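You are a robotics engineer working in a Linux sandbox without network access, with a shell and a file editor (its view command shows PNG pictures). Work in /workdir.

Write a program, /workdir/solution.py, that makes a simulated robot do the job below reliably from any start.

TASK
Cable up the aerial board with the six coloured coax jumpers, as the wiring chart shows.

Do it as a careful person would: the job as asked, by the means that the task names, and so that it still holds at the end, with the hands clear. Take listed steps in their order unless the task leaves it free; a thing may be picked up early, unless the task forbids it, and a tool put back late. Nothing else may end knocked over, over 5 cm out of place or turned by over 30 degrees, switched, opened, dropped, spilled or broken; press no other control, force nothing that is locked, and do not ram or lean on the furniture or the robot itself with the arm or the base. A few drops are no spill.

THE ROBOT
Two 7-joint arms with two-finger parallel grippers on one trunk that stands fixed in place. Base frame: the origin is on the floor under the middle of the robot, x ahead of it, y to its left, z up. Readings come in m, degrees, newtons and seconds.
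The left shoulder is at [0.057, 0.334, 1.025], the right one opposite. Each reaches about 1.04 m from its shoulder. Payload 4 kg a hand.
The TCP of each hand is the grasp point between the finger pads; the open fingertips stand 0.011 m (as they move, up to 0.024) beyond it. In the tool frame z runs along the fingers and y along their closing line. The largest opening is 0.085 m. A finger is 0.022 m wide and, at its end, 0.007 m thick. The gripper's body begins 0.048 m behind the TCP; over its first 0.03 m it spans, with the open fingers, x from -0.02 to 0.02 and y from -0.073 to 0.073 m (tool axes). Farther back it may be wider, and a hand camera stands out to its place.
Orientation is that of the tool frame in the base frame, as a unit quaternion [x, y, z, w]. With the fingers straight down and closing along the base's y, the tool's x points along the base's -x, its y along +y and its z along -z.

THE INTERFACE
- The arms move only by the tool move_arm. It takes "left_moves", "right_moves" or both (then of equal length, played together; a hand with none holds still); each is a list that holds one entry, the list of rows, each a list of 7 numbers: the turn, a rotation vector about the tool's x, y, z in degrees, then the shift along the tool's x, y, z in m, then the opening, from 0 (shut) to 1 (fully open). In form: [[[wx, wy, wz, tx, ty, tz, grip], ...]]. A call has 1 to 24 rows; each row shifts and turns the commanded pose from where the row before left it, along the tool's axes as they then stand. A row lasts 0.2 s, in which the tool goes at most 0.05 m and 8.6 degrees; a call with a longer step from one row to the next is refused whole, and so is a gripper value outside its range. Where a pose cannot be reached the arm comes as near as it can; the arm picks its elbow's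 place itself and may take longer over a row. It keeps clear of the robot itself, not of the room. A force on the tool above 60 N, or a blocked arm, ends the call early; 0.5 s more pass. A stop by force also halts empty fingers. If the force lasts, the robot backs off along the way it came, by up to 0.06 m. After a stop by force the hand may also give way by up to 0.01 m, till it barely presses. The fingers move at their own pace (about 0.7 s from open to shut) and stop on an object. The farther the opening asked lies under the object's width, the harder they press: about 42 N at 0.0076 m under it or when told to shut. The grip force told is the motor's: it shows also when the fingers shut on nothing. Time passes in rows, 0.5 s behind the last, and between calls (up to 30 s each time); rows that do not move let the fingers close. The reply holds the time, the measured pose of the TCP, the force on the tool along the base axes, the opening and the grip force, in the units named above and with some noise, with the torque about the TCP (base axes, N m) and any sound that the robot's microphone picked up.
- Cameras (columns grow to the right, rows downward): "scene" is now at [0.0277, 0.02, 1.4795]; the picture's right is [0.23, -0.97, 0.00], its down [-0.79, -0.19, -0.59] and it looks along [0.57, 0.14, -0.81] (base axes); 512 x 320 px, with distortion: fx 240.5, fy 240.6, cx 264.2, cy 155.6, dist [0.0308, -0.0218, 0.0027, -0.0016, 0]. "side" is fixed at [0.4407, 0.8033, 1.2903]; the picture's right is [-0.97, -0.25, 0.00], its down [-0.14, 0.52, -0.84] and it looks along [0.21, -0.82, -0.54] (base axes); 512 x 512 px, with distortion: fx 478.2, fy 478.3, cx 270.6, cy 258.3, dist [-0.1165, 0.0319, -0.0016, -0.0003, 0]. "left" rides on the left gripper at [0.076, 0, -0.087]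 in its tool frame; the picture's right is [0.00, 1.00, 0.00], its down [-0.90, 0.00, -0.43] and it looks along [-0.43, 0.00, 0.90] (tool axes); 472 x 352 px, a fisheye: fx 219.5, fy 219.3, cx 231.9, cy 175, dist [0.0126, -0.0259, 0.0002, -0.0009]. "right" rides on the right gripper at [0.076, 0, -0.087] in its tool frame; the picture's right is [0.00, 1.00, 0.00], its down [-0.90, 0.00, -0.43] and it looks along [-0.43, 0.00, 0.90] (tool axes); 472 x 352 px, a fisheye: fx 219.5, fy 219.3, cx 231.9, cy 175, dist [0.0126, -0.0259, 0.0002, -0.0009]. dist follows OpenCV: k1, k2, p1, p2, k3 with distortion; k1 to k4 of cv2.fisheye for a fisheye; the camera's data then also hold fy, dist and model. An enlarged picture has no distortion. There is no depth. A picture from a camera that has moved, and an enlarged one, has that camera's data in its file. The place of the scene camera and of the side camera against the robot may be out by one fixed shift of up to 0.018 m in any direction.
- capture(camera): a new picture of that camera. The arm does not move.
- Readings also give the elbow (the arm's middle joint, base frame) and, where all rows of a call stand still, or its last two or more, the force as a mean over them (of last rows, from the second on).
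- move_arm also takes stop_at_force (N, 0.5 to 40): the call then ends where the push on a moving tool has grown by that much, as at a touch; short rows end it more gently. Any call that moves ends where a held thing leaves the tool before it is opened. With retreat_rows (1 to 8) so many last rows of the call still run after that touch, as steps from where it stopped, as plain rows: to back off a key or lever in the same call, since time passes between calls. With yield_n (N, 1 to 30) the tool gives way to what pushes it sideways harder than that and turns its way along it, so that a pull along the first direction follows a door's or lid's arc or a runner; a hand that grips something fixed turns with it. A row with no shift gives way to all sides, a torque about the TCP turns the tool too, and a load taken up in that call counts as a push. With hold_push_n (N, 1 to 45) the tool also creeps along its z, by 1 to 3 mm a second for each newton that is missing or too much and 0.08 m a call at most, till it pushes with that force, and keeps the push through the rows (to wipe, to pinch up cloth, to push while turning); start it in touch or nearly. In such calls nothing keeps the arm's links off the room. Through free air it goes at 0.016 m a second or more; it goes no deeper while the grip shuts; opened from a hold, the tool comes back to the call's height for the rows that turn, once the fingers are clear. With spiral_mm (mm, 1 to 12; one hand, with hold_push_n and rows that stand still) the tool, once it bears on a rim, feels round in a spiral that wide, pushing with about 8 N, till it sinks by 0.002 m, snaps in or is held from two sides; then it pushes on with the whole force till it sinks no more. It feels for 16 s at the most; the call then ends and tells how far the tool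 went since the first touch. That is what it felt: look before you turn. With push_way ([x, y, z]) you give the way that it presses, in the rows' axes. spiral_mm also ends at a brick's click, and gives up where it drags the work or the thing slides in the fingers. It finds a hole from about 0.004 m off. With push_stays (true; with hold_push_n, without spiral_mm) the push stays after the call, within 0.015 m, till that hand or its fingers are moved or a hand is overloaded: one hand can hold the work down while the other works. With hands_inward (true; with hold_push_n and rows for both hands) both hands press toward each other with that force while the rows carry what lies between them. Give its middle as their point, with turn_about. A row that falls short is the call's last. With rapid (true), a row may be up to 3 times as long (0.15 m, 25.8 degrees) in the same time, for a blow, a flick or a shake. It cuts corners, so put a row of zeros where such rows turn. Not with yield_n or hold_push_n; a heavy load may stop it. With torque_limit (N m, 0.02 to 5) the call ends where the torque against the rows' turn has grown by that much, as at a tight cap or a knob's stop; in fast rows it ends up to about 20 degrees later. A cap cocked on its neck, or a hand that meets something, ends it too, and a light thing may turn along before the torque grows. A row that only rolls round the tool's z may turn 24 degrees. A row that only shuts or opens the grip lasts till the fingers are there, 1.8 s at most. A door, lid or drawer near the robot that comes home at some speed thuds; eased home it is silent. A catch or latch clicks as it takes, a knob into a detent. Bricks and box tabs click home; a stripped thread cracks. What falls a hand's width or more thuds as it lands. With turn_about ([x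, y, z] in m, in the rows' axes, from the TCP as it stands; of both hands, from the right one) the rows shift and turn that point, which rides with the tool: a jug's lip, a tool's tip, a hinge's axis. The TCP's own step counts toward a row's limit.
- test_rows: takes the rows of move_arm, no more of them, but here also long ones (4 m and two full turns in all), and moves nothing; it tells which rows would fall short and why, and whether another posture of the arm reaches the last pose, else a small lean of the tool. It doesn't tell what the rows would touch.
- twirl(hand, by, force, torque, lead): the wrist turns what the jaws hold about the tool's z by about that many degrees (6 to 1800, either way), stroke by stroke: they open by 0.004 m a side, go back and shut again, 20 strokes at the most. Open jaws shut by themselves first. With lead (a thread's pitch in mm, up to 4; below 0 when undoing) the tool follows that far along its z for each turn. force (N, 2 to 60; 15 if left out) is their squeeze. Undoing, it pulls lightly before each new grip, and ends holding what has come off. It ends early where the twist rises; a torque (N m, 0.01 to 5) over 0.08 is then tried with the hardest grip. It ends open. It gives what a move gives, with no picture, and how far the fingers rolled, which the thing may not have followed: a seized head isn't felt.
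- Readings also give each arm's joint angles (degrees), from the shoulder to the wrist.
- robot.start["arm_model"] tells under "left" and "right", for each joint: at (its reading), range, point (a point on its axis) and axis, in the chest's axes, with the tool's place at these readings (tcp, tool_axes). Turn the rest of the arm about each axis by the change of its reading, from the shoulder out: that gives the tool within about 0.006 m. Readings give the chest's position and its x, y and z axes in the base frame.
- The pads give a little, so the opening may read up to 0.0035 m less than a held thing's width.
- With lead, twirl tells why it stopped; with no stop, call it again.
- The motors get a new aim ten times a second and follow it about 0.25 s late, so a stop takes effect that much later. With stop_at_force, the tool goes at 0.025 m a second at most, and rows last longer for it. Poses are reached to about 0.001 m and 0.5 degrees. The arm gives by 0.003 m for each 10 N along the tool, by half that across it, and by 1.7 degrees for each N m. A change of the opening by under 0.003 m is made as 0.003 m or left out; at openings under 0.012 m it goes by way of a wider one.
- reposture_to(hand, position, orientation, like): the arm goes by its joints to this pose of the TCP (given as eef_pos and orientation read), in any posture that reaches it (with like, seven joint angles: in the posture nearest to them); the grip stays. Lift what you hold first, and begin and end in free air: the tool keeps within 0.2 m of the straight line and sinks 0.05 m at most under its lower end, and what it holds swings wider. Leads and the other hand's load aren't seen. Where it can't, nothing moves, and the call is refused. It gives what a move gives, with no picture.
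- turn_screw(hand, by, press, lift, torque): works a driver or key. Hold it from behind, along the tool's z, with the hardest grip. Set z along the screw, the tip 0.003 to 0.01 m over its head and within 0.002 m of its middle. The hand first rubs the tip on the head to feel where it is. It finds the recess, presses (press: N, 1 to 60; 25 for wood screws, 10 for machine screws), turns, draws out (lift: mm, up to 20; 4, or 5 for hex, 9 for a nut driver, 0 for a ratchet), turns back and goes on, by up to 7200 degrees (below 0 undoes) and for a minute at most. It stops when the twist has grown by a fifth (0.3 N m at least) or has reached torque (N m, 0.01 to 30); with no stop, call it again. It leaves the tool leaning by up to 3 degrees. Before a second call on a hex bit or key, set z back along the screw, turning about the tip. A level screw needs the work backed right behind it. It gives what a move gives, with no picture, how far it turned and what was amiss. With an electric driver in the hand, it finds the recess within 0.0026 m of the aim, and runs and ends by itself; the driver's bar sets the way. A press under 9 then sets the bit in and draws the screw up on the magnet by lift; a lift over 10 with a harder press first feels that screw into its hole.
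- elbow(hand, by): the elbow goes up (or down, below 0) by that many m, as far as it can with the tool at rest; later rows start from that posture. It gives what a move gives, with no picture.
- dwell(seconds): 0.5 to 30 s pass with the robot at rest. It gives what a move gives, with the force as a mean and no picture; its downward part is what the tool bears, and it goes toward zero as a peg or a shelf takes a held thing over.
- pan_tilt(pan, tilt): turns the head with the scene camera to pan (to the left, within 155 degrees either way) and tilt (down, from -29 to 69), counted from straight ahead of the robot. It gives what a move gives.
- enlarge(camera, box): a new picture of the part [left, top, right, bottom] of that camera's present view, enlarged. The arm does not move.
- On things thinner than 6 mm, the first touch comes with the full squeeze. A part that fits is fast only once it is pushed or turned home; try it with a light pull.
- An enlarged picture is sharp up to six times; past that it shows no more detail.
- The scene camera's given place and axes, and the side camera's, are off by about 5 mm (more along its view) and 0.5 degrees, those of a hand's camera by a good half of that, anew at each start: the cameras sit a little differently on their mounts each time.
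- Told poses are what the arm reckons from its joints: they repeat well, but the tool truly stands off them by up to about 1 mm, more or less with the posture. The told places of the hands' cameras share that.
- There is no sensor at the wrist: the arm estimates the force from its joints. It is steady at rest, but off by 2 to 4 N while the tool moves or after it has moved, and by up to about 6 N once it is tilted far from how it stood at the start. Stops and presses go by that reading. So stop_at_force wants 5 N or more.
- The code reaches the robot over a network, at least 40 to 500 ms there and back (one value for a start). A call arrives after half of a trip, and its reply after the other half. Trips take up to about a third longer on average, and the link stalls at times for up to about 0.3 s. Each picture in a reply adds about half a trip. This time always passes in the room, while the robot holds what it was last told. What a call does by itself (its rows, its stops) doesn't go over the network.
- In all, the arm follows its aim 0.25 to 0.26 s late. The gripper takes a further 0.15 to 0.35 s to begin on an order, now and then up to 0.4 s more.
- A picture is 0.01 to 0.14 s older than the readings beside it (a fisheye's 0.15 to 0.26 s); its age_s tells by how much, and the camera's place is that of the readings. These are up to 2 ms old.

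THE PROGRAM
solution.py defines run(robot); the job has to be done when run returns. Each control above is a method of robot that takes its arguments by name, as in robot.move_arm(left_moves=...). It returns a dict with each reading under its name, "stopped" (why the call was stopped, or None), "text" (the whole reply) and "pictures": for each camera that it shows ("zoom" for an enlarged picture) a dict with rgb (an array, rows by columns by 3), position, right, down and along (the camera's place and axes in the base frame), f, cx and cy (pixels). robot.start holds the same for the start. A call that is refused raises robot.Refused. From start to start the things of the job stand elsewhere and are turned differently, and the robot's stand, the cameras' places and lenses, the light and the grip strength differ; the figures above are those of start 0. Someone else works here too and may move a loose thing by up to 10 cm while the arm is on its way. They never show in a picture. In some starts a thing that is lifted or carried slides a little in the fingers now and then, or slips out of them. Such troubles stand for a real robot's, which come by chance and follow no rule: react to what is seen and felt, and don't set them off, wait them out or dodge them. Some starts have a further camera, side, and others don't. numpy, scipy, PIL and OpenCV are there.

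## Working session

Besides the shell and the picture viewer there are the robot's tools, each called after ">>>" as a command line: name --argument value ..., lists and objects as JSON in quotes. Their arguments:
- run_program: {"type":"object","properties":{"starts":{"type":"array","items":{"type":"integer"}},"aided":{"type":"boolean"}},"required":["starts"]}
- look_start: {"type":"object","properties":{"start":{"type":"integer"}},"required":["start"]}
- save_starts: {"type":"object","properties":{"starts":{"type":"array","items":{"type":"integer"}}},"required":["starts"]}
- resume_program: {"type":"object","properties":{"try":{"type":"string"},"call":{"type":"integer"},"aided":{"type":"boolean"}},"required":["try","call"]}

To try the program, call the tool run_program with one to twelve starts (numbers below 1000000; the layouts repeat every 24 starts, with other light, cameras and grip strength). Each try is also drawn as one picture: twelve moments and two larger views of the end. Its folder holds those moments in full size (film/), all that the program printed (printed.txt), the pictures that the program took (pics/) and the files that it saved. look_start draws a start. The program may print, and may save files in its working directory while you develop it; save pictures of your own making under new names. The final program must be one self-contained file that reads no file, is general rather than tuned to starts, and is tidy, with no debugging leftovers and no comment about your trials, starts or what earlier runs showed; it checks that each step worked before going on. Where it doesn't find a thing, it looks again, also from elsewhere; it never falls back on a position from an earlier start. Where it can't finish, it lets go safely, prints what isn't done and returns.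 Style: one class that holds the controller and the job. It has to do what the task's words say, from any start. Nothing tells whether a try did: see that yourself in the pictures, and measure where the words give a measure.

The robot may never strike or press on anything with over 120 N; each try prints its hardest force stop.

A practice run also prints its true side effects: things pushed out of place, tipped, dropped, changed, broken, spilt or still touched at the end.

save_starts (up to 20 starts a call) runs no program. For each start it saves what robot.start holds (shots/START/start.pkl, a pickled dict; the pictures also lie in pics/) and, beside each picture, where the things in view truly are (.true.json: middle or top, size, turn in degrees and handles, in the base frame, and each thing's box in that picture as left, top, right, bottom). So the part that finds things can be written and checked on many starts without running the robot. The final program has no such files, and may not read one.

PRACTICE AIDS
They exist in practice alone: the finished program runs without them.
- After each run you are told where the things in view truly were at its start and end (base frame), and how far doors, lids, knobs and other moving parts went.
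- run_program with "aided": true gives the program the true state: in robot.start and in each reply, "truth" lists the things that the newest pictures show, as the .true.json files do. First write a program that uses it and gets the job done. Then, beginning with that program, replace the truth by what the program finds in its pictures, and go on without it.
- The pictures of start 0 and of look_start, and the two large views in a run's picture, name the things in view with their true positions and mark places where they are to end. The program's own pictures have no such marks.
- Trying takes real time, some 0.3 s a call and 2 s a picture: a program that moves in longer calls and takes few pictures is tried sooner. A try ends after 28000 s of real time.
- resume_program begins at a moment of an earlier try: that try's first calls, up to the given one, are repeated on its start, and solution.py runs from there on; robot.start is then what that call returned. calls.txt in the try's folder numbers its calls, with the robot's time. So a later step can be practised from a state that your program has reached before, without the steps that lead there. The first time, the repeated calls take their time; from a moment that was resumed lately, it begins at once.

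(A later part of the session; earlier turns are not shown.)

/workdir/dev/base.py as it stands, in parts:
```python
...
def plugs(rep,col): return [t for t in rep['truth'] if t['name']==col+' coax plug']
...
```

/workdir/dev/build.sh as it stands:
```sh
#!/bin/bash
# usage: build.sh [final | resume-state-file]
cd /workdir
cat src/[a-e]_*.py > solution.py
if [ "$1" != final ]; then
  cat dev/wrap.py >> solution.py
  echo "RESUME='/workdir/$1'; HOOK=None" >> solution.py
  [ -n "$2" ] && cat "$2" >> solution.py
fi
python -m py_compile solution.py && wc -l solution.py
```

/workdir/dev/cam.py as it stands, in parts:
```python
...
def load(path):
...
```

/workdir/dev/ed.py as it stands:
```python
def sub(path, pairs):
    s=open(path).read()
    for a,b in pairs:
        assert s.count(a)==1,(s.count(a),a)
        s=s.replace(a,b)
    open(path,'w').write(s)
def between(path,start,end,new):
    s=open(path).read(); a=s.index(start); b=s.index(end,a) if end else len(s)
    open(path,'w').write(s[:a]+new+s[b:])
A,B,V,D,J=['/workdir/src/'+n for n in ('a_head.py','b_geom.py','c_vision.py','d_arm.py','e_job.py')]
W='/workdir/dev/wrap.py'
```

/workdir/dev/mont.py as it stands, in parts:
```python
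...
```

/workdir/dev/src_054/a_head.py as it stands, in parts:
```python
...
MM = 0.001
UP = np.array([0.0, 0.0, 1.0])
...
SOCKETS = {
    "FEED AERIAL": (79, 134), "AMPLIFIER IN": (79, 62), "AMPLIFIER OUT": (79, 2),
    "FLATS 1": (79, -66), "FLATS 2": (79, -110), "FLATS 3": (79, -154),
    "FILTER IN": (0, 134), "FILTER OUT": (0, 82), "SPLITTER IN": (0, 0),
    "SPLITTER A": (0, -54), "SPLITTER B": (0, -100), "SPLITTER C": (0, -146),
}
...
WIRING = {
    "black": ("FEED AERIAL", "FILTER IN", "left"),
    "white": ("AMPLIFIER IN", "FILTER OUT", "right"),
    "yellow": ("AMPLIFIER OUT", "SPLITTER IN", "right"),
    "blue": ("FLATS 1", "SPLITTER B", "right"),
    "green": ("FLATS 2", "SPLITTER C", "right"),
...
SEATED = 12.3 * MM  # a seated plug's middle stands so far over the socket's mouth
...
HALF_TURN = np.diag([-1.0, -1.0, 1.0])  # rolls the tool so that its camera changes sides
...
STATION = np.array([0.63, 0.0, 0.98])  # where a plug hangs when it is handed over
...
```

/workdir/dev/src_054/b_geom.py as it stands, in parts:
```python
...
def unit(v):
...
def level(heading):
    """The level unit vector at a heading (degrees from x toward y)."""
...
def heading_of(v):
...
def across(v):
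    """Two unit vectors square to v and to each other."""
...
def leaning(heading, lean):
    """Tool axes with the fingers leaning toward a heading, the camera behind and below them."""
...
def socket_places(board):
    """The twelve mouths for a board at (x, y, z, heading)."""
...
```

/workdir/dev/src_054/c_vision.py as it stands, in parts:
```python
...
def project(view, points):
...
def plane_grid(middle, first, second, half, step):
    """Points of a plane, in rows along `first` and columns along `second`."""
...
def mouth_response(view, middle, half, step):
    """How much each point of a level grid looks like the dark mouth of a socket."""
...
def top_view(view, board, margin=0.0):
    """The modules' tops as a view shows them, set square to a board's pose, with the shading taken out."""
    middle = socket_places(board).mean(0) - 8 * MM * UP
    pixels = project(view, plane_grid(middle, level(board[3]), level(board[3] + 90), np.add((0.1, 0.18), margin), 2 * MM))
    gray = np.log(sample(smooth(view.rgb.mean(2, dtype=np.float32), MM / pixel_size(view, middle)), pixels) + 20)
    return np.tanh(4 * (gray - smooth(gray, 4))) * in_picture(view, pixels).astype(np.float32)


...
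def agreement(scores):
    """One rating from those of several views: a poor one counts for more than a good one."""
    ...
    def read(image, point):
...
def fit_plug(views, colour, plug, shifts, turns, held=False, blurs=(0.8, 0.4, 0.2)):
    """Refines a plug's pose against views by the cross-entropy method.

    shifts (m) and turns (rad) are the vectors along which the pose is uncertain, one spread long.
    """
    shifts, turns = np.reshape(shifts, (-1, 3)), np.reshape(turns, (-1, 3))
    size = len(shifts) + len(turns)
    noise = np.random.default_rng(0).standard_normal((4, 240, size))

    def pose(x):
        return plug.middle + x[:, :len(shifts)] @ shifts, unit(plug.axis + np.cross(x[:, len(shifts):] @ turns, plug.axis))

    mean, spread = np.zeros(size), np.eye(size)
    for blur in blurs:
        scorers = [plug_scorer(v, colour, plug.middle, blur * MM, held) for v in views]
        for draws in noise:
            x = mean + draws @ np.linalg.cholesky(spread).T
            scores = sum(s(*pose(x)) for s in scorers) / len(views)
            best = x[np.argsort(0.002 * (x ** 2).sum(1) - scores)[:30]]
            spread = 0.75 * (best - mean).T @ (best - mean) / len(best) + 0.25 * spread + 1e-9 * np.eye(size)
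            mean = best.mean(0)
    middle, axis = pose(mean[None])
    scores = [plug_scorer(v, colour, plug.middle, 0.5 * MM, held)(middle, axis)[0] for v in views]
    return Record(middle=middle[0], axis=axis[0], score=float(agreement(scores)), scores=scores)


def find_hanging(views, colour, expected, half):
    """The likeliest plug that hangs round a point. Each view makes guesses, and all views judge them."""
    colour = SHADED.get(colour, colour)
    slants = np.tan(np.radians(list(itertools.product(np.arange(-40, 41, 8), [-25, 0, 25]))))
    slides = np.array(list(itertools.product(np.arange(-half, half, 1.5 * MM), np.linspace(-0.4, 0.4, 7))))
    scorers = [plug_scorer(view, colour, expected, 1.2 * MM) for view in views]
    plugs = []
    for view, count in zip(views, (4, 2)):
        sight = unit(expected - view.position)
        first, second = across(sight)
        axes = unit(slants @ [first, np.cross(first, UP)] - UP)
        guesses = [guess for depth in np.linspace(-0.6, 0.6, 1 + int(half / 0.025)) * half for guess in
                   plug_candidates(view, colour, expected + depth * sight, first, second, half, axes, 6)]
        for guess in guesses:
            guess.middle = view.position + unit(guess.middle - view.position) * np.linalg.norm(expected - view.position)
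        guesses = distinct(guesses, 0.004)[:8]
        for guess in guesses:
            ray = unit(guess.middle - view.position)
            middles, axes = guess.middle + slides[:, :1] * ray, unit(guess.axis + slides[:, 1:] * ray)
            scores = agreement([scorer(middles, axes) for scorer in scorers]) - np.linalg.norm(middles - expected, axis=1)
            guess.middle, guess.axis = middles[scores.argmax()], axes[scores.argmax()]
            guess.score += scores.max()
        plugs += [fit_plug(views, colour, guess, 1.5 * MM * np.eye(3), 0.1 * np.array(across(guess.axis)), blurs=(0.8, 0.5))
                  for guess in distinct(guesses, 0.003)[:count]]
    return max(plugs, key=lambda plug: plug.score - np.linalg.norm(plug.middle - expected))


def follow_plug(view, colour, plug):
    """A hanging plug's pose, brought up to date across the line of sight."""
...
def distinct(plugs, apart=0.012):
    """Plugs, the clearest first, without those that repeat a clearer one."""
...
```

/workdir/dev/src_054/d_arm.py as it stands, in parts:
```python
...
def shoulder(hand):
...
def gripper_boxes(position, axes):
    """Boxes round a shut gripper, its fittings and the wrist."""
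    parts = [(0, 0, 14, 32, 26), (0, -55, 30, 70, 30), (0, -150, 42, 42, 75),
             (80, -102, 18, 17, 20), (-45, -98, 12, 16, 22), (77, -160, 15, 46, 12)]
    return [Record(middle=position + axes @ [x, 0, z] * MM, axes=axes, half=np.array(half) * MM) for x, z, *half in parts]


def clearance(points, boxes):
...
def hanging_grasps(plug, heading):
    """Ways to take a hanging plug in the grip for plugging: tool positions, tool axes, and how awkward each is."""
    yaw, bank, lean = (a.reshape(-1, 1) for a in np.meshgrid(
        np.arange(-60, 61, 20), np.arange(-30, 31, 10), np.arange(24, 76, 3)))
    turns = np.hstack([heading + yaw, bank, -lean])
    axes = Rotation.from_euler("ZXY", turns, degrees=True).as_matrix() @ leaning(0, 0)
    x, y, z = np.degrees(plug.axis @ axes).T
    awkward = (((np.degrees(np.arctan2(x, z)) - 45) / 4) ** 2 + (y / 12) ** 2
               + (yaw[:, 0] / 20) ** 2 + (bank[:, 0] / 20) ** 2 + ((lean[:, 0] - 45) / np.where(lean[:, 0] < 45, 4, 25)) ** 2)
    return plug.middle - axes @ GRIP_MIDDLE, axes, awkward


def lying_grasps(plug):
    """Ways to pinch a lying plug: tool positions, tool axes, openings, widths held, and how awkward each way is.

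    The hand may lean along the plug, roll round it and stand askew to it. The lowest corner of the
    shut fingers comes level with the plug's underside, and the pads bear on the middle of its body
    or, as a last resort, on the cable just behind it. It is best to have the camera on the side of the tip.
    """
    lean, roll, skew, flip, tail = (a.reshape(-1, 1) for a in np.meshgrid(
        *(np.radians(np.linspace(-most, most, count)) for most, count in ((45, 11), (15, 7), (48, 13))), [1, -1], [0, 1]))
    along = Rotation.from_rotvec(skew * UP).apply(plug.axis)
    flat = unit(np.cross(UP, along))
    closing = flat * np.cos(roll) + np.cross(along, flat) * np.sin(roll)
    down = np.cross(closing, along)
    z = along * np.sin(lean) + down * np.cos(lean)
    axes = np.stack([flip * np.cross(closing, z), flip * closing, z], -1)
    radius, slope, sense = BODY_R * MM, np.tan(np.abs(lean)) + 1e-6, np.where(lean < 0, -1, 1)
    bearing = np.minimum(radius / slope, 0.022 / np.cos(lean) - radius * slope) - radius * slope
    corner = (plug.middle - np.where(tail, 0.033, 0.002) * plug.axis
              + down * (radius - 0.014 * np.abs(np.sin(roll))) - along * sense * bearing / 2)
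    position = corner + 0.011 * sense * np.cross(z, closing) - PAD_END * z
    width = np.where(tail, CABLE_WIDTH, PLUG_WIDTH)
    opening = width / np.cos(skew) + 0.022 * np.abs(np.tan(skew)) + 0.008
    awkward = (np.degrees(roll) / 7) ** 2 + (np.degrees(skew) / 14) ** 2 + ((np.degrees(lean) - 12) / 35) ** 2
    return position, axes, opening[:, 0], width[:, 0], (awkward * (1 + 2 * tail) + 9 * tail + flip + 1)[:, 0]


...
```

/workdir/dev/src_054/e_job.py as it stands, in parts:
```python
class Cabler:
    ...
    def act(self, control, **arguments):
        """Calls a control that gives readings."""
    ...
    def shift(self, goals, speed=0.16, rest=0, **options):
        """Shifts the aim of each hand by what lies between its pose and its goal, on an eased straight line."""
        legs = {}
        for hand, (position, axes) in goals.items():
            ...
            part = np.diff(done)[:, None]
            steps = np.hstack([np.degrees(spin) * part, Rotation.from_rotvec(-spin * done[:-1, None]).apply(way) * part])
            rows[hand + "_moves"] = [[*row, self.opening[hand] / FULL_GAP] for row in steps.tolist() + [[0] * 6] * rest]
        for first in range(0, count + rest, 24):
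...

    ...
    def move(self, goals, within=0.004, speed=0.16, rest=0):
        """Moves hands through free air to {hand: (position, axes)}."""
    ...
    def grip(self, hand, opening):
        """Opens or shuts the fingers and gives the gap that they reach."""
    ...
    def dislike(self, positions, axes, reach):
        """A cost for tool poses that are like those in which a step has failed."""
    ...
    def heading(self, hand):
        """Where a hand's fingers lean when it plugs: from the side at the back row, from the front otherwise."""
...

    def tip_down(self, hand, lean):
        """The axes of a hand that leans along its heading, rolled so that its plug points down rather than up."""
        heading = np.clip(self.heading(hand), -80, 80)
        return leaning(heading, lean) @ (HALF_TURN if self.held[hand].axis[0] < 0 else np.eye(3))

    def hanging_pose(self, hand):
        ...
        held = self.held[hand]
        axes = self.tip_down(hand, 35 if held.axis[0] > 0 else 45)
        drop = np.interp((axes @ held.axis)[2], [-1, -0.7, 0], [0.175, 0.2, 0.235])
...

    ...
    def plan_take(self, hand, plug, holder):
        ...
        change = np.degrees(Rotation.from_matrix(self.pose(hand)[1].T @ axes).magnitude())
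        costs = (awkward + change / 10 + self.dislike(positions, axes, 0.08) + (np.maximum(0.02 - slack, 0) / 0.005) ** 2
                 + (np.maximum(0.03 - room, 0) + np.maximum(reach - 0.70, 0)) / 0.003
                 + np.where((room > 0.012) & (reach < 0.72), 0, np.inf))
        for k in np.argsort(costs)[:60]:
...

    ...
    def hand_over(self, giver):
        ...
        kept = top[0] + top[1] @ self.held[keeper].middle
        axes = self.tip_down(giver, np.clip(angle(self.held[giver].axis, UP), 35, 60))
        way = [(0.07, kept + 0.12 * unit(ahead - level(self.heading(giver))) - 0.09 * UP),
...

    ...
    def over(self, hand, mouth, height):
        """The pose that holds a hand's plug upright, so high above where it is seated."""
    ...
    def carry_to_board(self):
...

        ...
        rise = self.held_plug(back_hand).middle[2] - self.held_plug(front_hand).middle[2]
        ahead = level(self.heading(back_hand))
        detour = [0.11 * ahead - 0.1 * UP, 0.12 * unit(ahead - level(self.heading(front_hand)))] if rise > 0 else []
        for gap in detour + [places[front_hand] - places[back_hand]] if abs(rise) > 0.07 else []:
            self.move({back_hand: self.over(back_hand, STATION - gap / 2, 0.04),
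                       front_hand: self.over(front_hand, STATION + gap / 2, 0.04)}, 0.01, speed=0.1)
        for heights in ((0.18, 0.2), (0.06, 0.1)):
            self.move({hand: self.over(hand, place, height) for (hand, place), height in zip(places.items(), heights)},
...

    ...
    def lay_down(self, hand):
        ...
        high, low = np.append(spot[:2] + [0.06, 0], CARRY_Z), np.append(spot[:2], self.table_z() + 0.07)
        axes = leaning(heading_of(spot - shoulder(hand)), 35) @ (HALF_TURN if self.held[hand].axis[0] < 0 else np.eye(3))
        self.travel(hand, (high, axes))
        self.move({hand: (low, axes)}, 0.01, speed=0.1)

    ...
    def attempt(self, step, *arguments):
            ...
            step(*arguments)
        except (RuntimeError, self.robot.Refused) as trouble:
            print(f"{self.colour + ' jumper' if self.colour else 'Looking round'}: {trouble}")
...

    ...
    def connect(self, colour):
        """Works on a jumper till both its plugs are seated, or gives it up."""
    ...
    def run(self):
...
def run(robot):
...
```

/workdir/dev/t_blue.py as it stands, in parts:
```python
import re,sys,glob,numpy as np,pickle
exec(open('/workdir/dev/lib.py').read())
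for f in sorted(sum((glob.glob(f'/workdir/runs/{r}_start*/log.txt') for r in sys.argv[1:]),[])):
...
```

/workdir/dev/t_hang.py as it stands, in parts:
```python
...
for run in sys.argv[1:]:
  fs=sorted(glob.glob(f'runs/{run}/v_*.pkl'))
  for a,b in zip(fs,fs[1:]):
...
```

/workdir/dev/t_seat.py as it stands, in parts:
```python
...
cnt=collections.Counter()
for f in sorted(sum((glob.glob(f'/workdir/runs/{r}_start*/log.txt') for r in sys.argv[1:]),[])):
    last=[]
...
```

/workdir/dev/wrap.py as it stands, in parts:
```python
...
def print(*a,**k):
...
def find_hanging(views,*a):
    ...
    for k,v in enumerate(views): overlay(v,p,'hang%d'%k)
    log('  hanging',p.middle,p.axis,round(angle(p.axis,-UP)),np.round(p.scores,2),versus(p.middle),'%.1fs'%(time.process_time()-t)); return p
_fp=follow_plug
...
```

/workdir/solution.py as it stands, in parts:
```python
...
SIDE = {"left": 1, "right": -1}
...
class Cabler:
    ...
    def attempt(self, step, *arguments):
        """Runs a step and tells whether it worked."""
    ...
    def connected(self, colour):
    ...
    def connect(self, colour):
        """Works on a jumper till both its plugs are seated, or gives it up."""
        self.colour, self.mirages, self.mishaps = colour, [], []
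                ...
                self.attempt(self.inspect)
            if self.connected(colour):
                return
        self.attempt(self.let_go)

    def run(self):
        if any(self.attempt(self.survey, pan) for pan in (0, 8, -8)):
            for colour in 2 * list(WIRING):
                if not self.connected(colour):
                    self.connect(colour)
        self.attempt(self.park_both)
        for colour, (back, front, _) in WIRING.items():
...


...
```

```bash
cd /workdir; python - <<'E'
exec(open('/workdir/dev/ed.py').read())
between(J,'        ahead = level(self.heading(back_hand))\n        detour','            self.move({back_hand: self.over(back_hand, STATION','''        ahead = level(self.heading(back_hand))
        gaps = [places[front_hand] - places[back_hand]] if abs(rise) > 0.07 else []
        if rise > 0.07:
            gaps = [0.11 * ahead - 0.1 * UP, 0.12 * unit(ahead - level(self.heading(front_hand))), *gaps]
        for gap in gaps:
''')
sub(V,[(", score=float(agreement(scores)), scores=scores)",", score=float(agreement(scores)))")])
sub(W,[("np.round(p.scores,2)","np.round([p.score],2)")])
E
cat > dev/hk_front.py <<'E'
MAXT=5
def HOOK(C):
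    pi=C.plug_in; n=[0]
    def plug_in(hand,name):
        if name==WIRING[C.colour][1] and n[0]<2:
            n[0]+=1
            if n[0]==1: C.held[hand].firm=False; raise RuntimeError('injected shift')
            C.grip(hand,0.02); C.act('dwell',seconds=1); C.grip(hand,0.0); raise RuntimeError('injected drop')
        pi(hand,name)
    C.plug_in=plug_in
    C.connect(C.colour)
E
dev/build.sh runs/052_start77/s_0480.pkl dev/hk_front.py
```

```text
1592 solution.py
```

>>> resume_program --try "052_start77" --call 480 --aided true

```text
start 77: the program ran to its end; ended at 1094 s after 194 calls; force stops 0; side effects: none; picture: runs/059_start77/film.png
truly, at the start (base frame, m): black coax jumper middle [0.584, 0.357, 0.743]; black coax plug middle [0.673, 0.365, 0.747], turned -77.0 degrees; black coax plug middle [0.664, 0.318, 0.747], turned 77.0 degrees; white coax jumper middle [0.841, 0.095, 0.743]; white coax plug middle [0.869, 0.01, 0.747], turned 92.0 degrees; white coax plug middle [0.821, 0.008, 0.747], turned 2.0 degrees; yellow coax jumper middle [0.848, 0.329, 0.743]; yellow coax plug middle [0.769, 0.288, 0.747], turned -81.0 degrees; yellow coax plug middle [0.759, 0.335, 0.747], turned -81.0 degrees; red coax jumper middle [0.58, -0.194, 0.743]; red coax plug middle [0.669, -0.187, 0.747], turned -100.0 degrees; red coax plug middle [0.659, -0.234, 0.747], turned -101.0 degrees; blue coax jumper middle [0.854, 0.101, 0.744]; blue coax plug middle [0.803, 0.174, 0.747], turned -78.0 degrees; blue coax plug middle [0.848, 0.19, 0.747], turned -161.0 degrees; green coax jumper middle [0.886, -0.198, 0.743]
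truly, at the end (base frame, m): black coax jumper middle [0.66, 0.18, 0.869]; black coax plug middle [0.619, 0.214, 0.803], turned 32.0 degrees; black coax plug middle [0.699, 0.215, 0.803], turned -144.0 degrees; white coax jumper middle [0.659, 0.151, 0.887]; white coax plug middle [0.62, 0.162, 0.803], turned -132.0 degrees; white coax plug middle [0.7, 0.143, 0.803], turned -98.0 degrees; yellow coax jumper middle [0.673, 0.107, 0.874]; yellow coax plug middle [0.7, 0.083, 0.803], turned 134.0 degrees; yellow coax plug middle [0.622, 0.08, 0.806], turned -99.0 degrees; red coax jumper middle [0.58, -0.194, 0.743]; red coax plug middle [0.669, -0.187, 0.747], turned -100.0 degrees; red coax plug middle [0.659, -0.234, 0.747], turned -101.0 degrees; blue coax jumper middle [0.667, 0.059, 0.827]; blue coax plug middle [0.701, 0.015, 0.803], turned 142.0 degrees; blue coax plug middle [0.599, 0.01, 0.792], turned -48.0 degrees; green coax jumper middle [0.65, -0.031, 0.822]
TROUBLE call 489 green jumper: the plug has shifted in the fingers
TROUBLE call 545 green jumper: injected shift
TROUBLE call 609 green jumper: injected drop
end: calls 674 clock 1093.6 seated 10
```

```bash
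cd /workdir; grep "pop\|thud\|stopped" runs/059_start77/log.txt | cut -c1-140; grep "== step\|TROUBLE\|held " runs/059_start77/log.txt | cut -c1-110 | head -12; python - <<'E'
import cv2,glob
for g in sorted(glob.glob('/workdir/runs/059_start77/[tp]_*.jpg'),key=lambda s:s[-8:]):
    im=cv2.imread(g); h,w=im.shape[:2]
    if '/t_' in g: im=im[int(h*.3):int(h*.95),int(w*.2):int(w*.8)]
    cv2.imwrite('/tmp/v/e_%s.jpg'%g[-8:-4],im)
E
python dev/mont.py /tmp/m.png 4 400 /tmp/v/e_0*.jpg
```

```text
557 916   ! move_arm None |  | ['heard: pop']
607 982   ! move_arm None |  | ['heard: thud']
625 1020   ! move_arm None |  | ['heard: pop']
480 807 == step green {'left': True, 'right': True} 8
489 818   held right [10.7  0.9 14.1] ang 44.0 False score 0.38 tilt 7 
489 818 TROUBLE call 489 green jumper: the plug has shifted in the fingers
492 822 == step green {'left': True, 'right': False} 8
497 831 == step green {'left': True, 'right': None} 8
509 844   held right [ 4.2  0.5 23.4] ang 45.9 True score 0.46 tilt 23 
509 844 == step green {'left': False, 'right': True} 8
514 852 == step green {'left': None, 'right': True} 8
526 866   held left [ 4.4 -0.7 21.3] ang 45.6 True score 0.48 tilt 24 
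526 866 == step green {'left': True, 'right': True} 8
535 878   held right [ 4.3  0.4 21.8] ang 47.3 True score 0.50 tilt 1 
545 894 == step green {'left': True, 'right': None} 9
```

View /tmp/m.png

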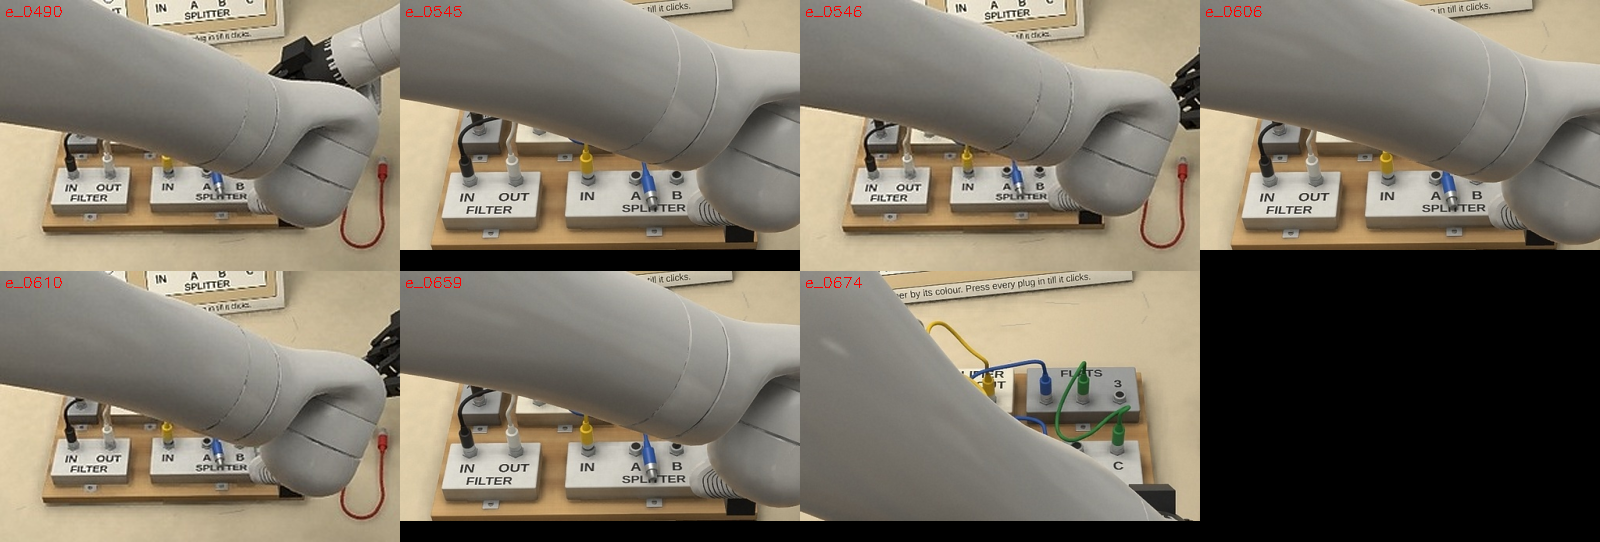

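```bash
cd /workdir; cat dev/lib.py | head -20; cat > dev/t_empty.py <<'E'
import sys,glob,pickle,re
exec(open('/workdir/dev/lib.py').read())
res={0:[],1:[]}
for d in sorted(sum([glob.glob(f'/workdir/runs/{r}_start*') for r in sys.argv[1:]],[])):
    for s in sorted(glob.glob(d+'/s_*.pkl')):
        st,n=pickle.load(open(s,'rb'))
        if any(st['held'].values()): continue
        v=[f for f in sorted(glob.glob(d+'/v_*.pkl')) if int(f[-8:-4])>n][:1]
        if not v: continue
        D=pickle.load(open(v[0],'rb'))
        if D['camera']!='scene': continue
        view=Record(**D['view']); places=socket_places(st['board'])
        for colour,ends in WIRING.items():
            for name in ends[:2]:
                m=places[list(SOCKETS).index(name)]
                grid,resp=mouth_response(view,m,0.011,0.2*MM); r=resp[35:-35,35:-35].max()
                sc=follow_plug(view,colour,Record(middle=m+SEATED*UP,axis=-UP)).score if (name in st['seated'] and r>0.25) or (name not in st['seated'] and n%5==0) else np.nan
                res[int(name in st['seated'])].append((r,sc,d[-11:],n,name))
for k in res:
    r=np.array([x[0] for x in res[k]]); sc=np.array([x[1] for x in res[k]])
    print(k,len(r),np.percentile(r,[0,1,5,50,95,99,100]).round(2),np.nanpercentile(sc,[0,5,50,95,100]).round(2))
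print([(round(a,2),round(b,2),c,d,e) for a,b,c,d,e in sorted(res[1],reverse=True)[:12]])
E
python dev/t_empty.py 042 043 047 052
```

```text
import sys,json,pickle,glob,time
exec(''.join(open(f).read() for f in sorted(glob.glob('/workdir/src/[a-d]_*.py'))))
np.set_printoptions(precision=3,suppress=True,linewidth=200)
def toview(d):
    return Record(rgb=d['rgb'],position=np.array(d['position'],float),axes=np.array([d['right'],d['down'],d['along']],float),f=d['f'],centre=np.array([d['cx'],d['cy']]))
def loadv(path):
    d=json.load(open(path[:-4]+'.json')); d['rgb']=cv2.imread(path)[:,:,::-1].copy(); return toview(d)
def draw(view,plugs,crop=None,size=256,held=False,text=None):
    k=1; im=view.rgb[:,:,::-1].copy(); o=np.zeros(2)
    if crop is not None:
        c=project(view,plugs[0].middle); h=crop/pixel_size(view,plugs[0].middle); k=size/(2*h); o=c-h
        im=cv2.warpAffine(im,np.array([[k,0,-k*o[0]],[0,k,-k*o[1]]]),(size,size),flags=cv2.INTER_CUBIC)
    for p in plugs:
        P,N=plug_outline(p.middle[None],p.axis[None],view.position,held)
        for u in (project(view,P[0])-o)*k: cv2.circle(im,(int(u[0]*16),int(u[1]*16)),12,(255,0,255),-1,cv2.LINE_AA,4)
    if text: cv2.putText(im,text,(3,14),0,0.45,(0,0,255),1)
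    return im
def sheet(ims,cols,out='/workdir/v/m.png'):
    ims=list(ims)
    while len(ims)%cols: ims.append(np.zeros_like(ims[0]))
0 1570 [0.26 0.5  0.54 0.76 0.98 1.01 1.14] [0.01 0.04 0.07 0.2  0.3 ]
1 1118 [0.04 0.04 0.06 0.16 0.36 0.38 0.46] [0.15 0.26 0.44 0.53 0.57]
[(np.float32(0.46), 0.15, '043_start46', 208, 'FEED AERIAL'), (np.float32(0.44), 0.23, '043_start46', 377, 'FEED AERIAL'), (np.float32(0.43), 0.24, '043_start46', 460, 'FEED AERIAL'), (np.float32(0.42), 0.26, '043_start46', 292, 'FEED AERIAL'), (np.float32(0.41), 0.23, '043_start45', 409, 'AMPLIFIER IN'), (np.float32(0.41), 0.24, '043_start45', 503, 'AMPLIFIER IN'), (np.float32(0.41), 0.23, '043_start45', 322, 'AMPLIFIER IN'), (np.float32(0.39), 0.49, '052_start74', 216, 'FILTER IN'), (np.float32(0.39), 0.44, '052_start74', 216, 'FEED AERIAL'), (np.float32(0.39), 0.49, '052_start74', 449, 'FEED AERIAL'), (np.float32(0.39), 0.51, '052_start74', 558, 'FEED AERIAL'), (np.float32(0.38), 0.49, '052_start74', 301, 'FEED AERIAL')]
```

```bash
cd /workdir; cat > dev/hk_insp.py <<'E'
MAXT=5
def HOOK(C):
    C.popped=True
    C.run()
E
dev/build.sh runs/052_start77/s_0480.pkl dev/hk_insp.py
```

```text
1585 solution.py
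```

>>> resume_program --try "052_start77" --call 480 --aided true

```text
start 77: the program ran to its end; ended at 1322 s after 347 calls; force stops 0; side effects: none; picture: runs/060_start77/film.png
truly, at the start (base frame, m): black coax jumper middle [0.584, 0.357, 0.743]; black coax plug middle [0.673, 0.365, 0.747], turned -77.0 degrees; black coax plug middle [0.664, 0.318, 0.747], turned 77.0 degrees; white coax jumper middle [0.841, 0.095, 0.743]; white coax plug middle [0.869, 0.01, 0.747], turned 92.0 degrees; white coax plug middle [0.821, 0.008, 0.747], turned 2.0 degrees; yellow coax jumper middle [0.848, 0.329, 0.743]; yellow coax plug middle [0.769, 0.288, 0.747], turned -81.0 degrees; yellow coax plug middle [0.759, 0.335, 0.747], turned -81.0 degrees; red coax jumper middle [0.58, -0.194, 0.743]; red coax plug middle [0.669, -0.187, 0.747], turned -100.0 degrees; red coax plug middle [0.659, -0.234, 0.747], turned -101.0 degrees; blue coax jumper middle [0.854, 0.101, 0.744]; blue coax plug middle [0.803, 0.174, 0.747], turned -78.0 degrees; blue coax plug middle [0.848, 0.19, 0.747], turned -161.0 degrees; green coax jumper middle [0.886, -0.198, 0.743]
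truly, at the end (base frame, m): black coax jumper middle [0.661, 0.18, 0.869]; black coax plug middle [0.62, 0.213, 0.803], turned 32.0 degrees; black coax plug middle [0.699, 0.215, 0.803], turned -143.0 degrees; white coax jumper middle [0.66, 0.151, 0.887]; white coax plug middle [0.621, 0.162, 0.803], turned -131.0 degrees; white coax plug middle [0.701, 0.143, 0.803], turned -97.0 degrees; yellow coax jumper middle [0.675, 0.107, 0.874]; yellow coax plug middle [0.702, 0.083, 0.803], turned 134.0 degrees; yellow coax plug middle [0.624, 0.079, 0.806], turned -98.0 degrees; red coax jumper middle [0.713, -0.25, 0.753]; red coax plug middle [0.758, -0.187, 0.75], turned 141.0 degrees; red coax plug middle [0.78, -0.199, 0.747], turned 103.0 degrees; blue coax jumper middle [0.667, -0.023, 0.818]; blue coax plug middle [0.626, -0.021, 0.803], turned 9.0 degrees; blue coax plug middle [0.704, 0.016, 0.803], turned 66.0 degrees; green coax jumper middle [0.663, -0.037, 0.815]
TROUBLE call 500 green jumper: the plug has shifted in the fingers
TROUBLE call 689 blue jumper: move_arm was stopped: stopped in row 11 (right hand): the arm was blocked; the commanded pose is now the measured one
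TROUBLE call 693 blue jumper: move_arm was stopped: stopped in row 7 (right hand): the arm was blocked; the commanded pose is now the measured one
TROUBLE call 695 blue jumper: reposture_to was stopped: stopped (right hand): the arm was blocked; the commanded pose is now the measured one
rn bool(spot_mouths(view, [mouth], 0.004, 0.48)) and follow_plug(view, colour, plug).score < 0.15
                                                             ~~~~~~~~~~~^^^^^^^^^^^^^^^^^^^^
  File "solution.py", line 1542, in follow_plug
    p=_fp(view,colour,plug); log('  follow',np.round((p.middle-plug.middle)*1000,1),'%.2f'%p.score,versus(p.middle,view.camera)); return p
                                                                                                   ~~~~~~^^^^^^^^^^^^^^^^^^^^^^
  File "solution.py", line 1498, in versus
    if hand: return 'terr %s tilt %s'%(np.round(C.pose(hand)[1].T@(m-c)*1000,1),t)
                                                ~~~~~~^^^^^^
  File "solution.py", line 671, in pose
    axes = Rotation.from_quat(self.now[hand + "_orientation"]).as_matrix()
                              ~~~~~~~~^^^^^^^^^^^^^^^^^^^^^^^
KeyError: 'scene_orientation'

end: calls 827 clock 1321.7 seated 12
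```

```bash
cd /workdir; grep "pop\|thud\|stopped\|== step\|TROUBLE\|inspect\|unplug\|seated\|let_go" runs/060_start77/log.txt | cut -c1-130 | tail -n +5; grep -E "^(68[0-9]|69[0-9]) " runs/060_start77/log.txt | cut -c1-140
```

```text
520 856 == step green {'left': False, 'right': True} 8
525 865 == step green {'left': None, 'right': True} 8
537 879 == step green {'left': False, 'right': True} 8
540 885 == step green {'left': None, 'right': True} 8
552 899 == step green {'left': True, 'right': True} 8
572 929   seated FLATS 2 right BA [ 0.7009 -0.0307  0.7914] true None
572 929 == step green {'left': True, 'right': None} 9
587 950   seated SPLITTER C left BA [ 0.6223 -0.0675  0.7914] true None
587 950 inspect
593 961 == step red {'left': None, 'right': None} 9
611 987 == step red {'left': None, 'right': False} 9
625 1009 == step red {'left': True, 'right': False} 9
630 1017 == step red {'left': True, 'right': None} 9
642 1031 == step red {'left': True, 'right': True} 9
660 1058   seated FLATS 3 right BA [ 0.7014 -0.0747  0.7914] true (array([ 0.702, -0.073,  0.803]), 1)
660 1058 == step red {'left': True, 'right': None} 10
675 1079   seated SPLITTER A left BA [0.6214 0.0245 0.7914] true (array([0.622, 0.026, 0.803]), 0)
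675 1079 == step blue {'left': None, 'right': None} 11
675 1079 unplug right FLATS 1
686 1105   ! move_arm None |  | ['heard: pop']
689 1108   ! move_arm stopped in row 11 (right hand): the arm was blocked; the commanded pose is now the measured one |  | ['stops
689 1108 TROUBLE call 689 blue jumper: move_arm was stopped: stopped in row 11 (right hand): the arm was blocked; the commanded po
693 1112   ! move_arm stopped in row 7 (right hand): the arm was blocked; the commanded pose is now the measured one |  | ['stops 
693 1112 TROUBLE call 693 blue jumper: move_arm was stopped: stopped in row 7 (right hand): the arm was blocked; the commanded pos
694 1112 == step blue {'left': None, 'right': False} 10
695 1114   ! reposture_to stopped (right hand): the arm was blocked; the commanded pose is now the measured one |  | ['heard: pop,
695 1114 TROUBLE call 695 blue jumper: reposture_to was stopped: stopped (right hand): the arm was blocked; the commanded pose is 
699 1119 let_go
708 1146 == step blue {'left': None, 'right': None} 10
726 1173 == step blue {'left': None, 'right': False} 10
741 1202 == step blue {'left': True, 'right': False} 10
746 1211 == step blue {'left': True, 'right': None} 10
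758 1225 == step blue {'left': False, 'right': True} 10
763 1233 == step blue {'left': None, 'right': True} 10
775 1248 == step blue {'left': True, 'right': True} 10
795 1278   seated FLATS 1 right BA [0.7005 0.0133 0.7914] true (array([0.704, 0.016, 0.803]), 2)
795 1278 == step blue {'left': True, 'right': None} 11
821 1311   seated SPLITTER B left BA [ 0.6218 -0.0215  0.7914] true (array([ 0.626, -0.021,  0.803]), 0)
821 1311 inspect
827 1322 end: calls 827 clock 1321.7 seated 12
680 1091    reposture right [ 0.47 -0.42  1.12] [-26.  15. -20.  76.   5.  90. -83.] [-26.  15. -18.  76.   5.  89. -82.]
681 1094    reposture right [ 0.674 -0.148  1.   ] [ -8.  43. -10.  69. -42.  67. -82.] [ -8.  44.  -9.  68. -42.  68. -82.]
682 1096    move right 5 [0.6733, -0.1472, 0.8626] [ -9.  54. -11.  76. -46.  55. -68.] [0.8, -1.6, -1.3] 0.0296
683 1098    move right 6 [0.6918, -0.0385, 0.8617] [  2.  56. -11.  70. -46.  50. -77.] [2.0, -2.4, -1.8] 0.0296
684 1100    move right 8 [0.6984, 0.0028, 0.8204] [  6.  61. -11.  67. -48.  46. -77.] [1.4, -2.4, 0.3] 0.0296
685 1102    move right 3 [0.6986, 0.0024, 0.8208] [  6.  61. -11.  67. -48.  46. -77.] [1.5, -2.2, -0.4] 0.0139
685 1102   took right 0.0139 [ 4.6 -0.  20.6]
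686 1105   ! move_arm None |  | ['heard: pop']
686 1105    move right 13 [0.6989, 0.0026, 0.8711] [  6.  57. -10.  66. -46.  50. -82.] [0.8, -1.8, -3.4] 0.0139
687 1105   held right [ 3.6  0.5 21.1] ang 44.9 False score 0.06 tilt 0 terr [ 0.1  0.2 -2.5] tilt 1
688 1106    move left 1 [0.4702, 0.42, 1.1201] [-25.  16. -18.  75.   5.  90.  98.] [-0.8, 0.5, 1.0] 0.0303
689 1108   ! move_arm stopped in row 11 (right hand): the arm was blocked; the commanded pose is now the measured one |  | ['stops so far: 1
689 1108    move right 16 [0.6953, -0.0024, 0.9381] [  8.  54.  -6.  57. -43.  64. -95.] [0.4, -4.1, -16.6] 0.0139
689 1108 TROUBLE call 689 blue jumper: move_arm was stopped: stopped in row 11 (right hand): the arm was blocked; the commanded pose is now 
690 1108   truth [(array([0.696, 0.011, 0.921]), 6), (array([0.629, 0.025, 0.813]), 32)]
691 1110   ! dwell None |  | ['stops so far: 1']
692 1110   ! move_arm None |  | ['stops so far: 1']
692 1110    move left 1 [0.4705, 0.4197, 1.1198] [-25.  16. -18.  75.   5.  90.  98.] [-0.3, 0.6, 1.0] 0.0303
693 1112   ! move_arm stopped in row 7 (right hand): the arm was blocked; the commanded pose is now the measured one |  | ['stops so far: 2\
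693 1112    move right 12 [0.6894, -0.0036, 0.928] [   8.   57.   -6.   52.  -42.   70. -100.] [0.8, -3.1, -14.3] 0.0139
693 1112 TROUBLE call 693 blue jumper: move_arm was stopped: stopped in row 7 (right hand): the arm was blocked; the commanded pose is now t
694 1112   truth [(array([0.688, 0.01 , 0.909]), 12), (array([0.622, 0.026, 0.804]), 32)]
694 1112 == step blue {'left': None, 'right': False} 10
694 1112 take_hanging left
695 1114   ! reposture_to stopped (right hand): the arm was blocked; the commanded pose is now the measured one |  | ['heard: pop, pop\nstop
695 1114    reposture right [ 0.617 -0.078  1.176] [   2.   32.  -16.   50.  -23.   84. -115.] [   6.   60.  -10.   50.  -34.   76. -107.]
695 1114 TROUBLE call 695 blue jumper: reposture_to was stopped: stopped (right hand): the arm was blocked; the commanded pose is now the me
696 1114   truth [(array([ 0.652, -0.019,  0.871]), 22), (array([ 0.652, -0.032,  0.781]), 15)]
697 1115   ! dwell None |  | ['stops so far: 3']
698 1116   ! move_arm None |  | ['stops so far: 3']
698 1116    move left 1 [0.4703, 0.4197, 1.1199] [-25.  16. -18.  75.   5.  90.  98.] [-0.3, 0.7, 1.3] 0.0303
699 1119   ! move_arm None |  | ['stops so far: 3']
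699 1119    move right 13 [0.6617, -0.0272, 1.1792] [   4.   43.  -12.   37.  -38.   87. -113.] [-0.3, -0.1, -4.1] 0.0139
699 1119 let_go
```

```bash
cd /workdir; python - <<'E'
exec(open('/workdir/dev/ed.py').read())
sub(W,[("if hand: return 'terr","if hand in SIDE: return 'terr")])
sub(J,[('''            for colour in 2 * list(WIRING):
                if not self.connected(colour):
                    self.connect(colour)
''','''            given_up = []
            for _ in range(3 * len(WIRING)):
                open_colours = [colour for colour in WIRING if not self.connected(colour) and given_up.count(colour) < 2]
                if not open_colours:
                    break
                if not self.connect(min(open_colours, key=given_up.count)):
                    given_up.append(self.colour)
'''),
('''        """Works on a jumper till both its plugs are seated, or gives it up."""''','''        """Works on a jumper till both its plugs are seated. False if it has to be given up."""'''),
('''            if self.connected(colour):
                return
        self.attempt(self.let_go)
''','''            if self.connected(colour):
                return True
        self.attempt(self.let_go)
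        return False
'''),
('''    def run(self):
''','''    def run(self):
        """Connects the jumpers in their order. One that was given up gets a second turn after the others."""
''')])
E
dev/build.sh final; awk 'length>120{print FILENAME":"FNR": "length}' src/*.py; python -m pyflakes solution.py 2>&1 | head; python - <<'E'
import re,ast
s=open('/workdir/solution.py').read(); t=ast.parse(s)
names=[n.name for n in ast.walk(t) if isinstance(n,(ast.FunctionDef,ast.ClassDef))]+[x.id for n in t.body if isinstance(n,ast.Assign) for x in ast.walk(n.targets[0]) if isinstance(x,ast.Name)]
print([n for n in names if len(re.findall(r'\b'+n+r'\b',s))<2])
for f in ast.walk(t):
    if isinstance(f,ast.FunctionDef):
        used={x.id for x in ast.walk(f) if isinstance(x,ast.Name) and isinstance(x.ctx,ast.Load)}
        st={x.id for x in ast.walk(f) if isinstance(x,ast.Name) and isinstance(x.ctx,ast.Store)}|{a.arg for a in f.args.args}
        u=st-used-{'_','self'}
        if u: print(f.name,u)
E
```

```text
1457 solution.py
src/c_vision.py:97: 122
src/c_vision.py:287: 123
src/c_vision.py:322: 122
src/c_vision.py:325: 124
src/d_arm.py:89: 122
src/d_arm.py:134: 126
src/d_arm.py:146: 122
src/e_job.py:59: 121
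src/e_job.py:438: 121
src/e_job.py:757: 121
src/e_job.py:807: 121
python3.13: No module named pyflakes
['__init__']
```

```bash
cd /workdir; grep -l "no longer lies" runs/0[2-6]*/log.txt; cat dev/t_moved.py | head -30; grep -c "  grasp " runs/052*/log.txt | tr '\n' ' '; dev/L 052_start77 298 342 170
```

```text
runs/021_start4/log.txt
runs/030_start8/log.txt
import re,sys,glob,numpy as np
for f in sorted(sum((glob.glob(f'/workdir/runs/{r}_start*/log.txt') for r in sys.argv[1:]),[])):
    g=None
    for l in open(f):
        w=l.split()
        if len(w)<3: continue
        if w[2]=='pick_up': g=None
        if w[2]=='grasp':
            p=np.array(re.findall(r'\[([^\]]*)\]',l)[0].split(),float)
            if g is not None and np.linalg.norm(p-g)>0.012: print(f.split('/')[-2],w[0],np.round((p-g)*1000))
            g=p
        if w[2]=='top':
            p=np.array(re.findall(r'\[([^\]]*)\]',l)[0].split(),float)
            if np.abs(p).max()>0.003 or float(w[3])<0.5: print(f.split('/')[-2],l.strip())
        if w[2]=='TROUBLE' and 'no longer' in l: print(f.split('/')[-2],l.strip())
runs/052_start72/log.txt:12 runs/052_start73/log.txt:12 runs/052_start74/log.txt:14 runs/052_start75/log.txt:12 runs/052_start76/log.txt:12 runs/052_start77/log.txt:12 runs/052_start78/log.txt:12 runs/052_start79/log.txt:12 runs/052_start80/log.txt:13 runs/052_start81/log.txt:12 runs/052_start82/log.txt:14 runs/052_start87/log.txt:12 298 480   seated SPLITTER IN left BA [0.6208 0.0785 0.7914] true (array([0.621, 0.08 , 0.803]), 1)
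298 480 == step blue {'left': None, 'right': None} 6
298 480 pick_up
303 492   top 0.85 [0. 0. 0. 0.]
332 544   grasp left 4.4 [0.845  0.1845 0.7681] z [ 0.247  -0.538  -0.8059] y [0.9484 0.3048 0.0872] x [-0.1987  0.7859 -0.5855] D 0.709 open 28 14
336 562   grasp left 4.4 [0.8439 0.1835 0.7681] z [ 0.2529 -0.5353 -0.8059] y [0.945  0.3152 0.0872] x [-0.2074  0.7837 -0.5855] D 0.706 open 28 14
340 568   took left 0.0136 [ 6.6  0.  19.3]
342 574 == step blue {'left': False, 'right': None} 6
342 574 take_hanging right
```

```bash
cd /workdir; python dev/t_moved.py 030 033 035 042 043 047 052; grep -E "^(30[3-9]|31[0-9]|32[0-9]|33[0-2]) " runs/052_start77/log.txt | grep lying | cut -c1-120; python - <<'E'
import pickle,cv2
for n in (303,304,305,307,308):
    d=pickle.load(open('/workdir/runs/052_start77/v_%04d.pkl'%n,'rb')); cv2.imwrite('/tmp/v/g%d.jpg'%n,d['view']['rgb'][:,:,::-1])
E
python dev/mont.py /tmp/m.png 3 520 /tmp/v/g303.jpg /tmp/v/g307.jpg /tmp/v/g308.jpg
```

```text
030_start8 548 [-4. 12. -2.]
030_start8 594 [-11.   8.  -1.]
030_start8 596 932 TROUBLE call 596 blue jumper: the plug no longer lies where it was seen
033_start1 554 898   top 0.40 [-0.004 -0.03   0.     0.   ]
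033_start1 555 898   top 0.47 [-0.006 -0.032  0.     0.   ]
033_start1 556 898   top 0.36 [-0.003 -0.034  0.     0.   ]
042_start29 310 [-19. -23.   0.]
052_start80 345 [ -2. -38.  -0.]
332 544   lying [0.849  0.1797 0.7476] 92 0.4 err [ 1.  -1.3  0.6] tilt 90
332 544   lying [0.7938 0.1746 0.7476] 96 0.38 err [ 0.8 -1.4  0.6] tilt 90
```

View /tmp/m.png

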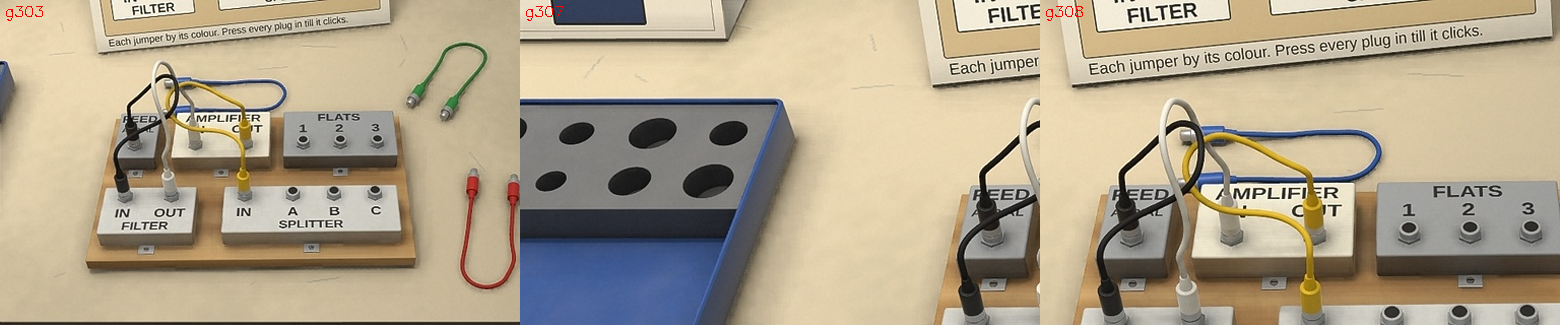

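```bash
cd /workdir; python - <<'E'
exec(open('/workdir/dev/ed.py').read())
sub(V,[('''    pixels = project(view, plane_grid(middle, level(board[3]), level(board[3] + 90), np.add((0.1, 0.18), margin), 2 * MM))
''','''    grid = plane_grid(middle, level(board[3]), level(board[3] + 90), np.add((0.1, 0.18), margin), 2 * MM)
    pixels = project(view, grid)
'''),
('''        return plug.middle + x[:, :len(shifts)] @ shifts, unit(plug.axis + np.cross(x[:, len(shifts):] @ turns, plug.axis))
''','''        shift, spin = x[:, :len(shifts)] @ shifts, x[:, len(shifts):] @ turns
        return plug.middle + shift, unit(plug.axis + np.cross(spin, plug.axis))
'''),
('''            scores = agreement([scorer(middles, axes) for scorer in scorers]) - np.linalg.norm(middles - expected, axis=1)
''','''            scores = agreement([rate(middles, axes) for rate in scorers]) - np.linalg.norm(middles - expected, axis=1)
'''),
('''        plugs += [fit_plug(views, colour, guess, 1.5 * MM * np.eye(3), 0.1 * np.array(across(guess.axis)), blurs=(0.8, 0.5))
                  for guess in distinct(guesses, 0.003)[:count]]
''','''        for guess in distinct(guesses, 0.003)[:count]:
            turns = 0.1 * np.array(across(guess.axis))
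            plugs.append(fit_plug(views, colour, guess, 1.5 * MM * np.eye(3), turns, blurs=(0.8, 0.5)))
''')])
sub(D,[('''    return [Record(middle=position + axes @ [x, 0, z] * MM, axes=axes, half=np.array(half) * MM) for x, z, *half in parts]
''','''    return [Record(middle=position + axes @ [x, 0, z] * MM, axes=axes, half=np.array(half) * MM)
            for x, z, *half in parts]
'''),
('''    awkward = (((np.degrees(np.arctan2(x, z)) - 45) / 4) ** 2 + (y / 12) ** 2
               + (yaw[:, 0] / 20) ** 2 + (bank[:, 0] / 20) ** 2 + ((lean[:, 0] - 45) / np.where(lean[:, 0] < 45, 4, 25)) ** 2)
''','''    strain = (yaw / 20) ** 2 + (bank / 20) ** 2 + ((lean - 45) / np.where(lean < 45, 4, 25)) ** 2
    awkward = ((np.degrees(np.arctan2(x, z)) - 45) / 4) ** 2 + (y / 12) ** 2 + strain[:, 0]
'''),
('''    lean, roll, skew, flip, tail = (a.reshape(-1, 1) for a in np.meshgrid(
        *(np.radians(np.linspace(-most, most, count)) for most, count in ((45, 11), (15, 7), (48, 13))), [1, -1], [0, 1]))
''','''    angles = (np.radians(np.linspace(-most, most, count)) for most, count in ((45, 11), (15, 7), (48, 13)))
    lean, roll, skew, flip, tail = (a.reshape(-1, 1) for a in np.meshgrid(*angles, [1, -1], [0, 1]))
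''')])
sub(J,[('''            steps = np.hstack([np.degrees(spin) * part, Rotation.from_rotvec(-spin * done[:-1, None]).apply(way) * part])
''','''            ways = Rotation.from_rotvec(-spin * done[:-1, None]).apply(way)
            steps = np.hstack([np.degrees(spin) * part, ways * part])
'''),
('''        costs = (awkward + change / 10 + self.dislike(positions, axes, 0.08) + (np.maximum(0.02 - slack, 0) / 0.005) ** 2
''','''        costs = (awkward + change / 10 + self.dislike(positions, axes, 0.08)
                 + (np.maximum(0.02 - slack, 0) / 0.005) ** 2
'''),
('''        axes = leaning(heading_of(spot - shoulder(hand)), 35) @ (HALF_TURN if self.held[hand].axis[0] < 0 else np.eye(3))
''','''        axes = self.tip_down(hand, heading_of(spot - shoulder(hand)), 35)
'''),
('''    def tip_down(self, hand, lean):
        """The axes of a hand that leans along its heading, rolled so that its plug points down rather than up."""
        heading = np.clip(self.heading(hand), -80, 80)
        return leaning(heading, lean) @ (HALF_TURN if self.held[hand].axis[0] < 0 else np.eye(3))
''','''    def tip_down(self, hand, heading, lean):
        """The axes of a hand that leans toward a heading, rolled so that its plug points down rather than up."""
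        return leaning(np.clip(heading, -80, 80), lean) @ (HALF_TURN if self.held[hand].axis[0] < 0 else np.eye(3))
'''),
("axes = self.tip_down(hand, 35 if","axes = self.tip_down(hand, self.heading(hand), 35 if"),
("axes = self.tip_down(giver, np.clip(","axes = self.tip_down(giver, self.heading(giver), np.clip("),
('''                open_colours = [colour for colour in WIRING if not self.connected(colour) and given_up.count(colour) < 2]
                if not open_colours:
                    break
                if not self.connect(min(open_colours, key=given_up.count)):
''','''                waiting = [colour for colour in WIRING if not self.connected(colour) and given_up.count(colour) < 2]
                if not waiting:
                    break
                if not self.connect(min(waiting, key=given_up.count)):
'''),
("except (RuntimeError, self.robot.Refused) as trouble:","except (RuntimeError, ValueError, self.robot.Refused) as trouble:")])
E
dev/build.sh final; awk 'length>120{print FILENAME":"FNR": "length}' src/*.py; cp -r src dev/src_061
```

```text
1462 solution.py
```

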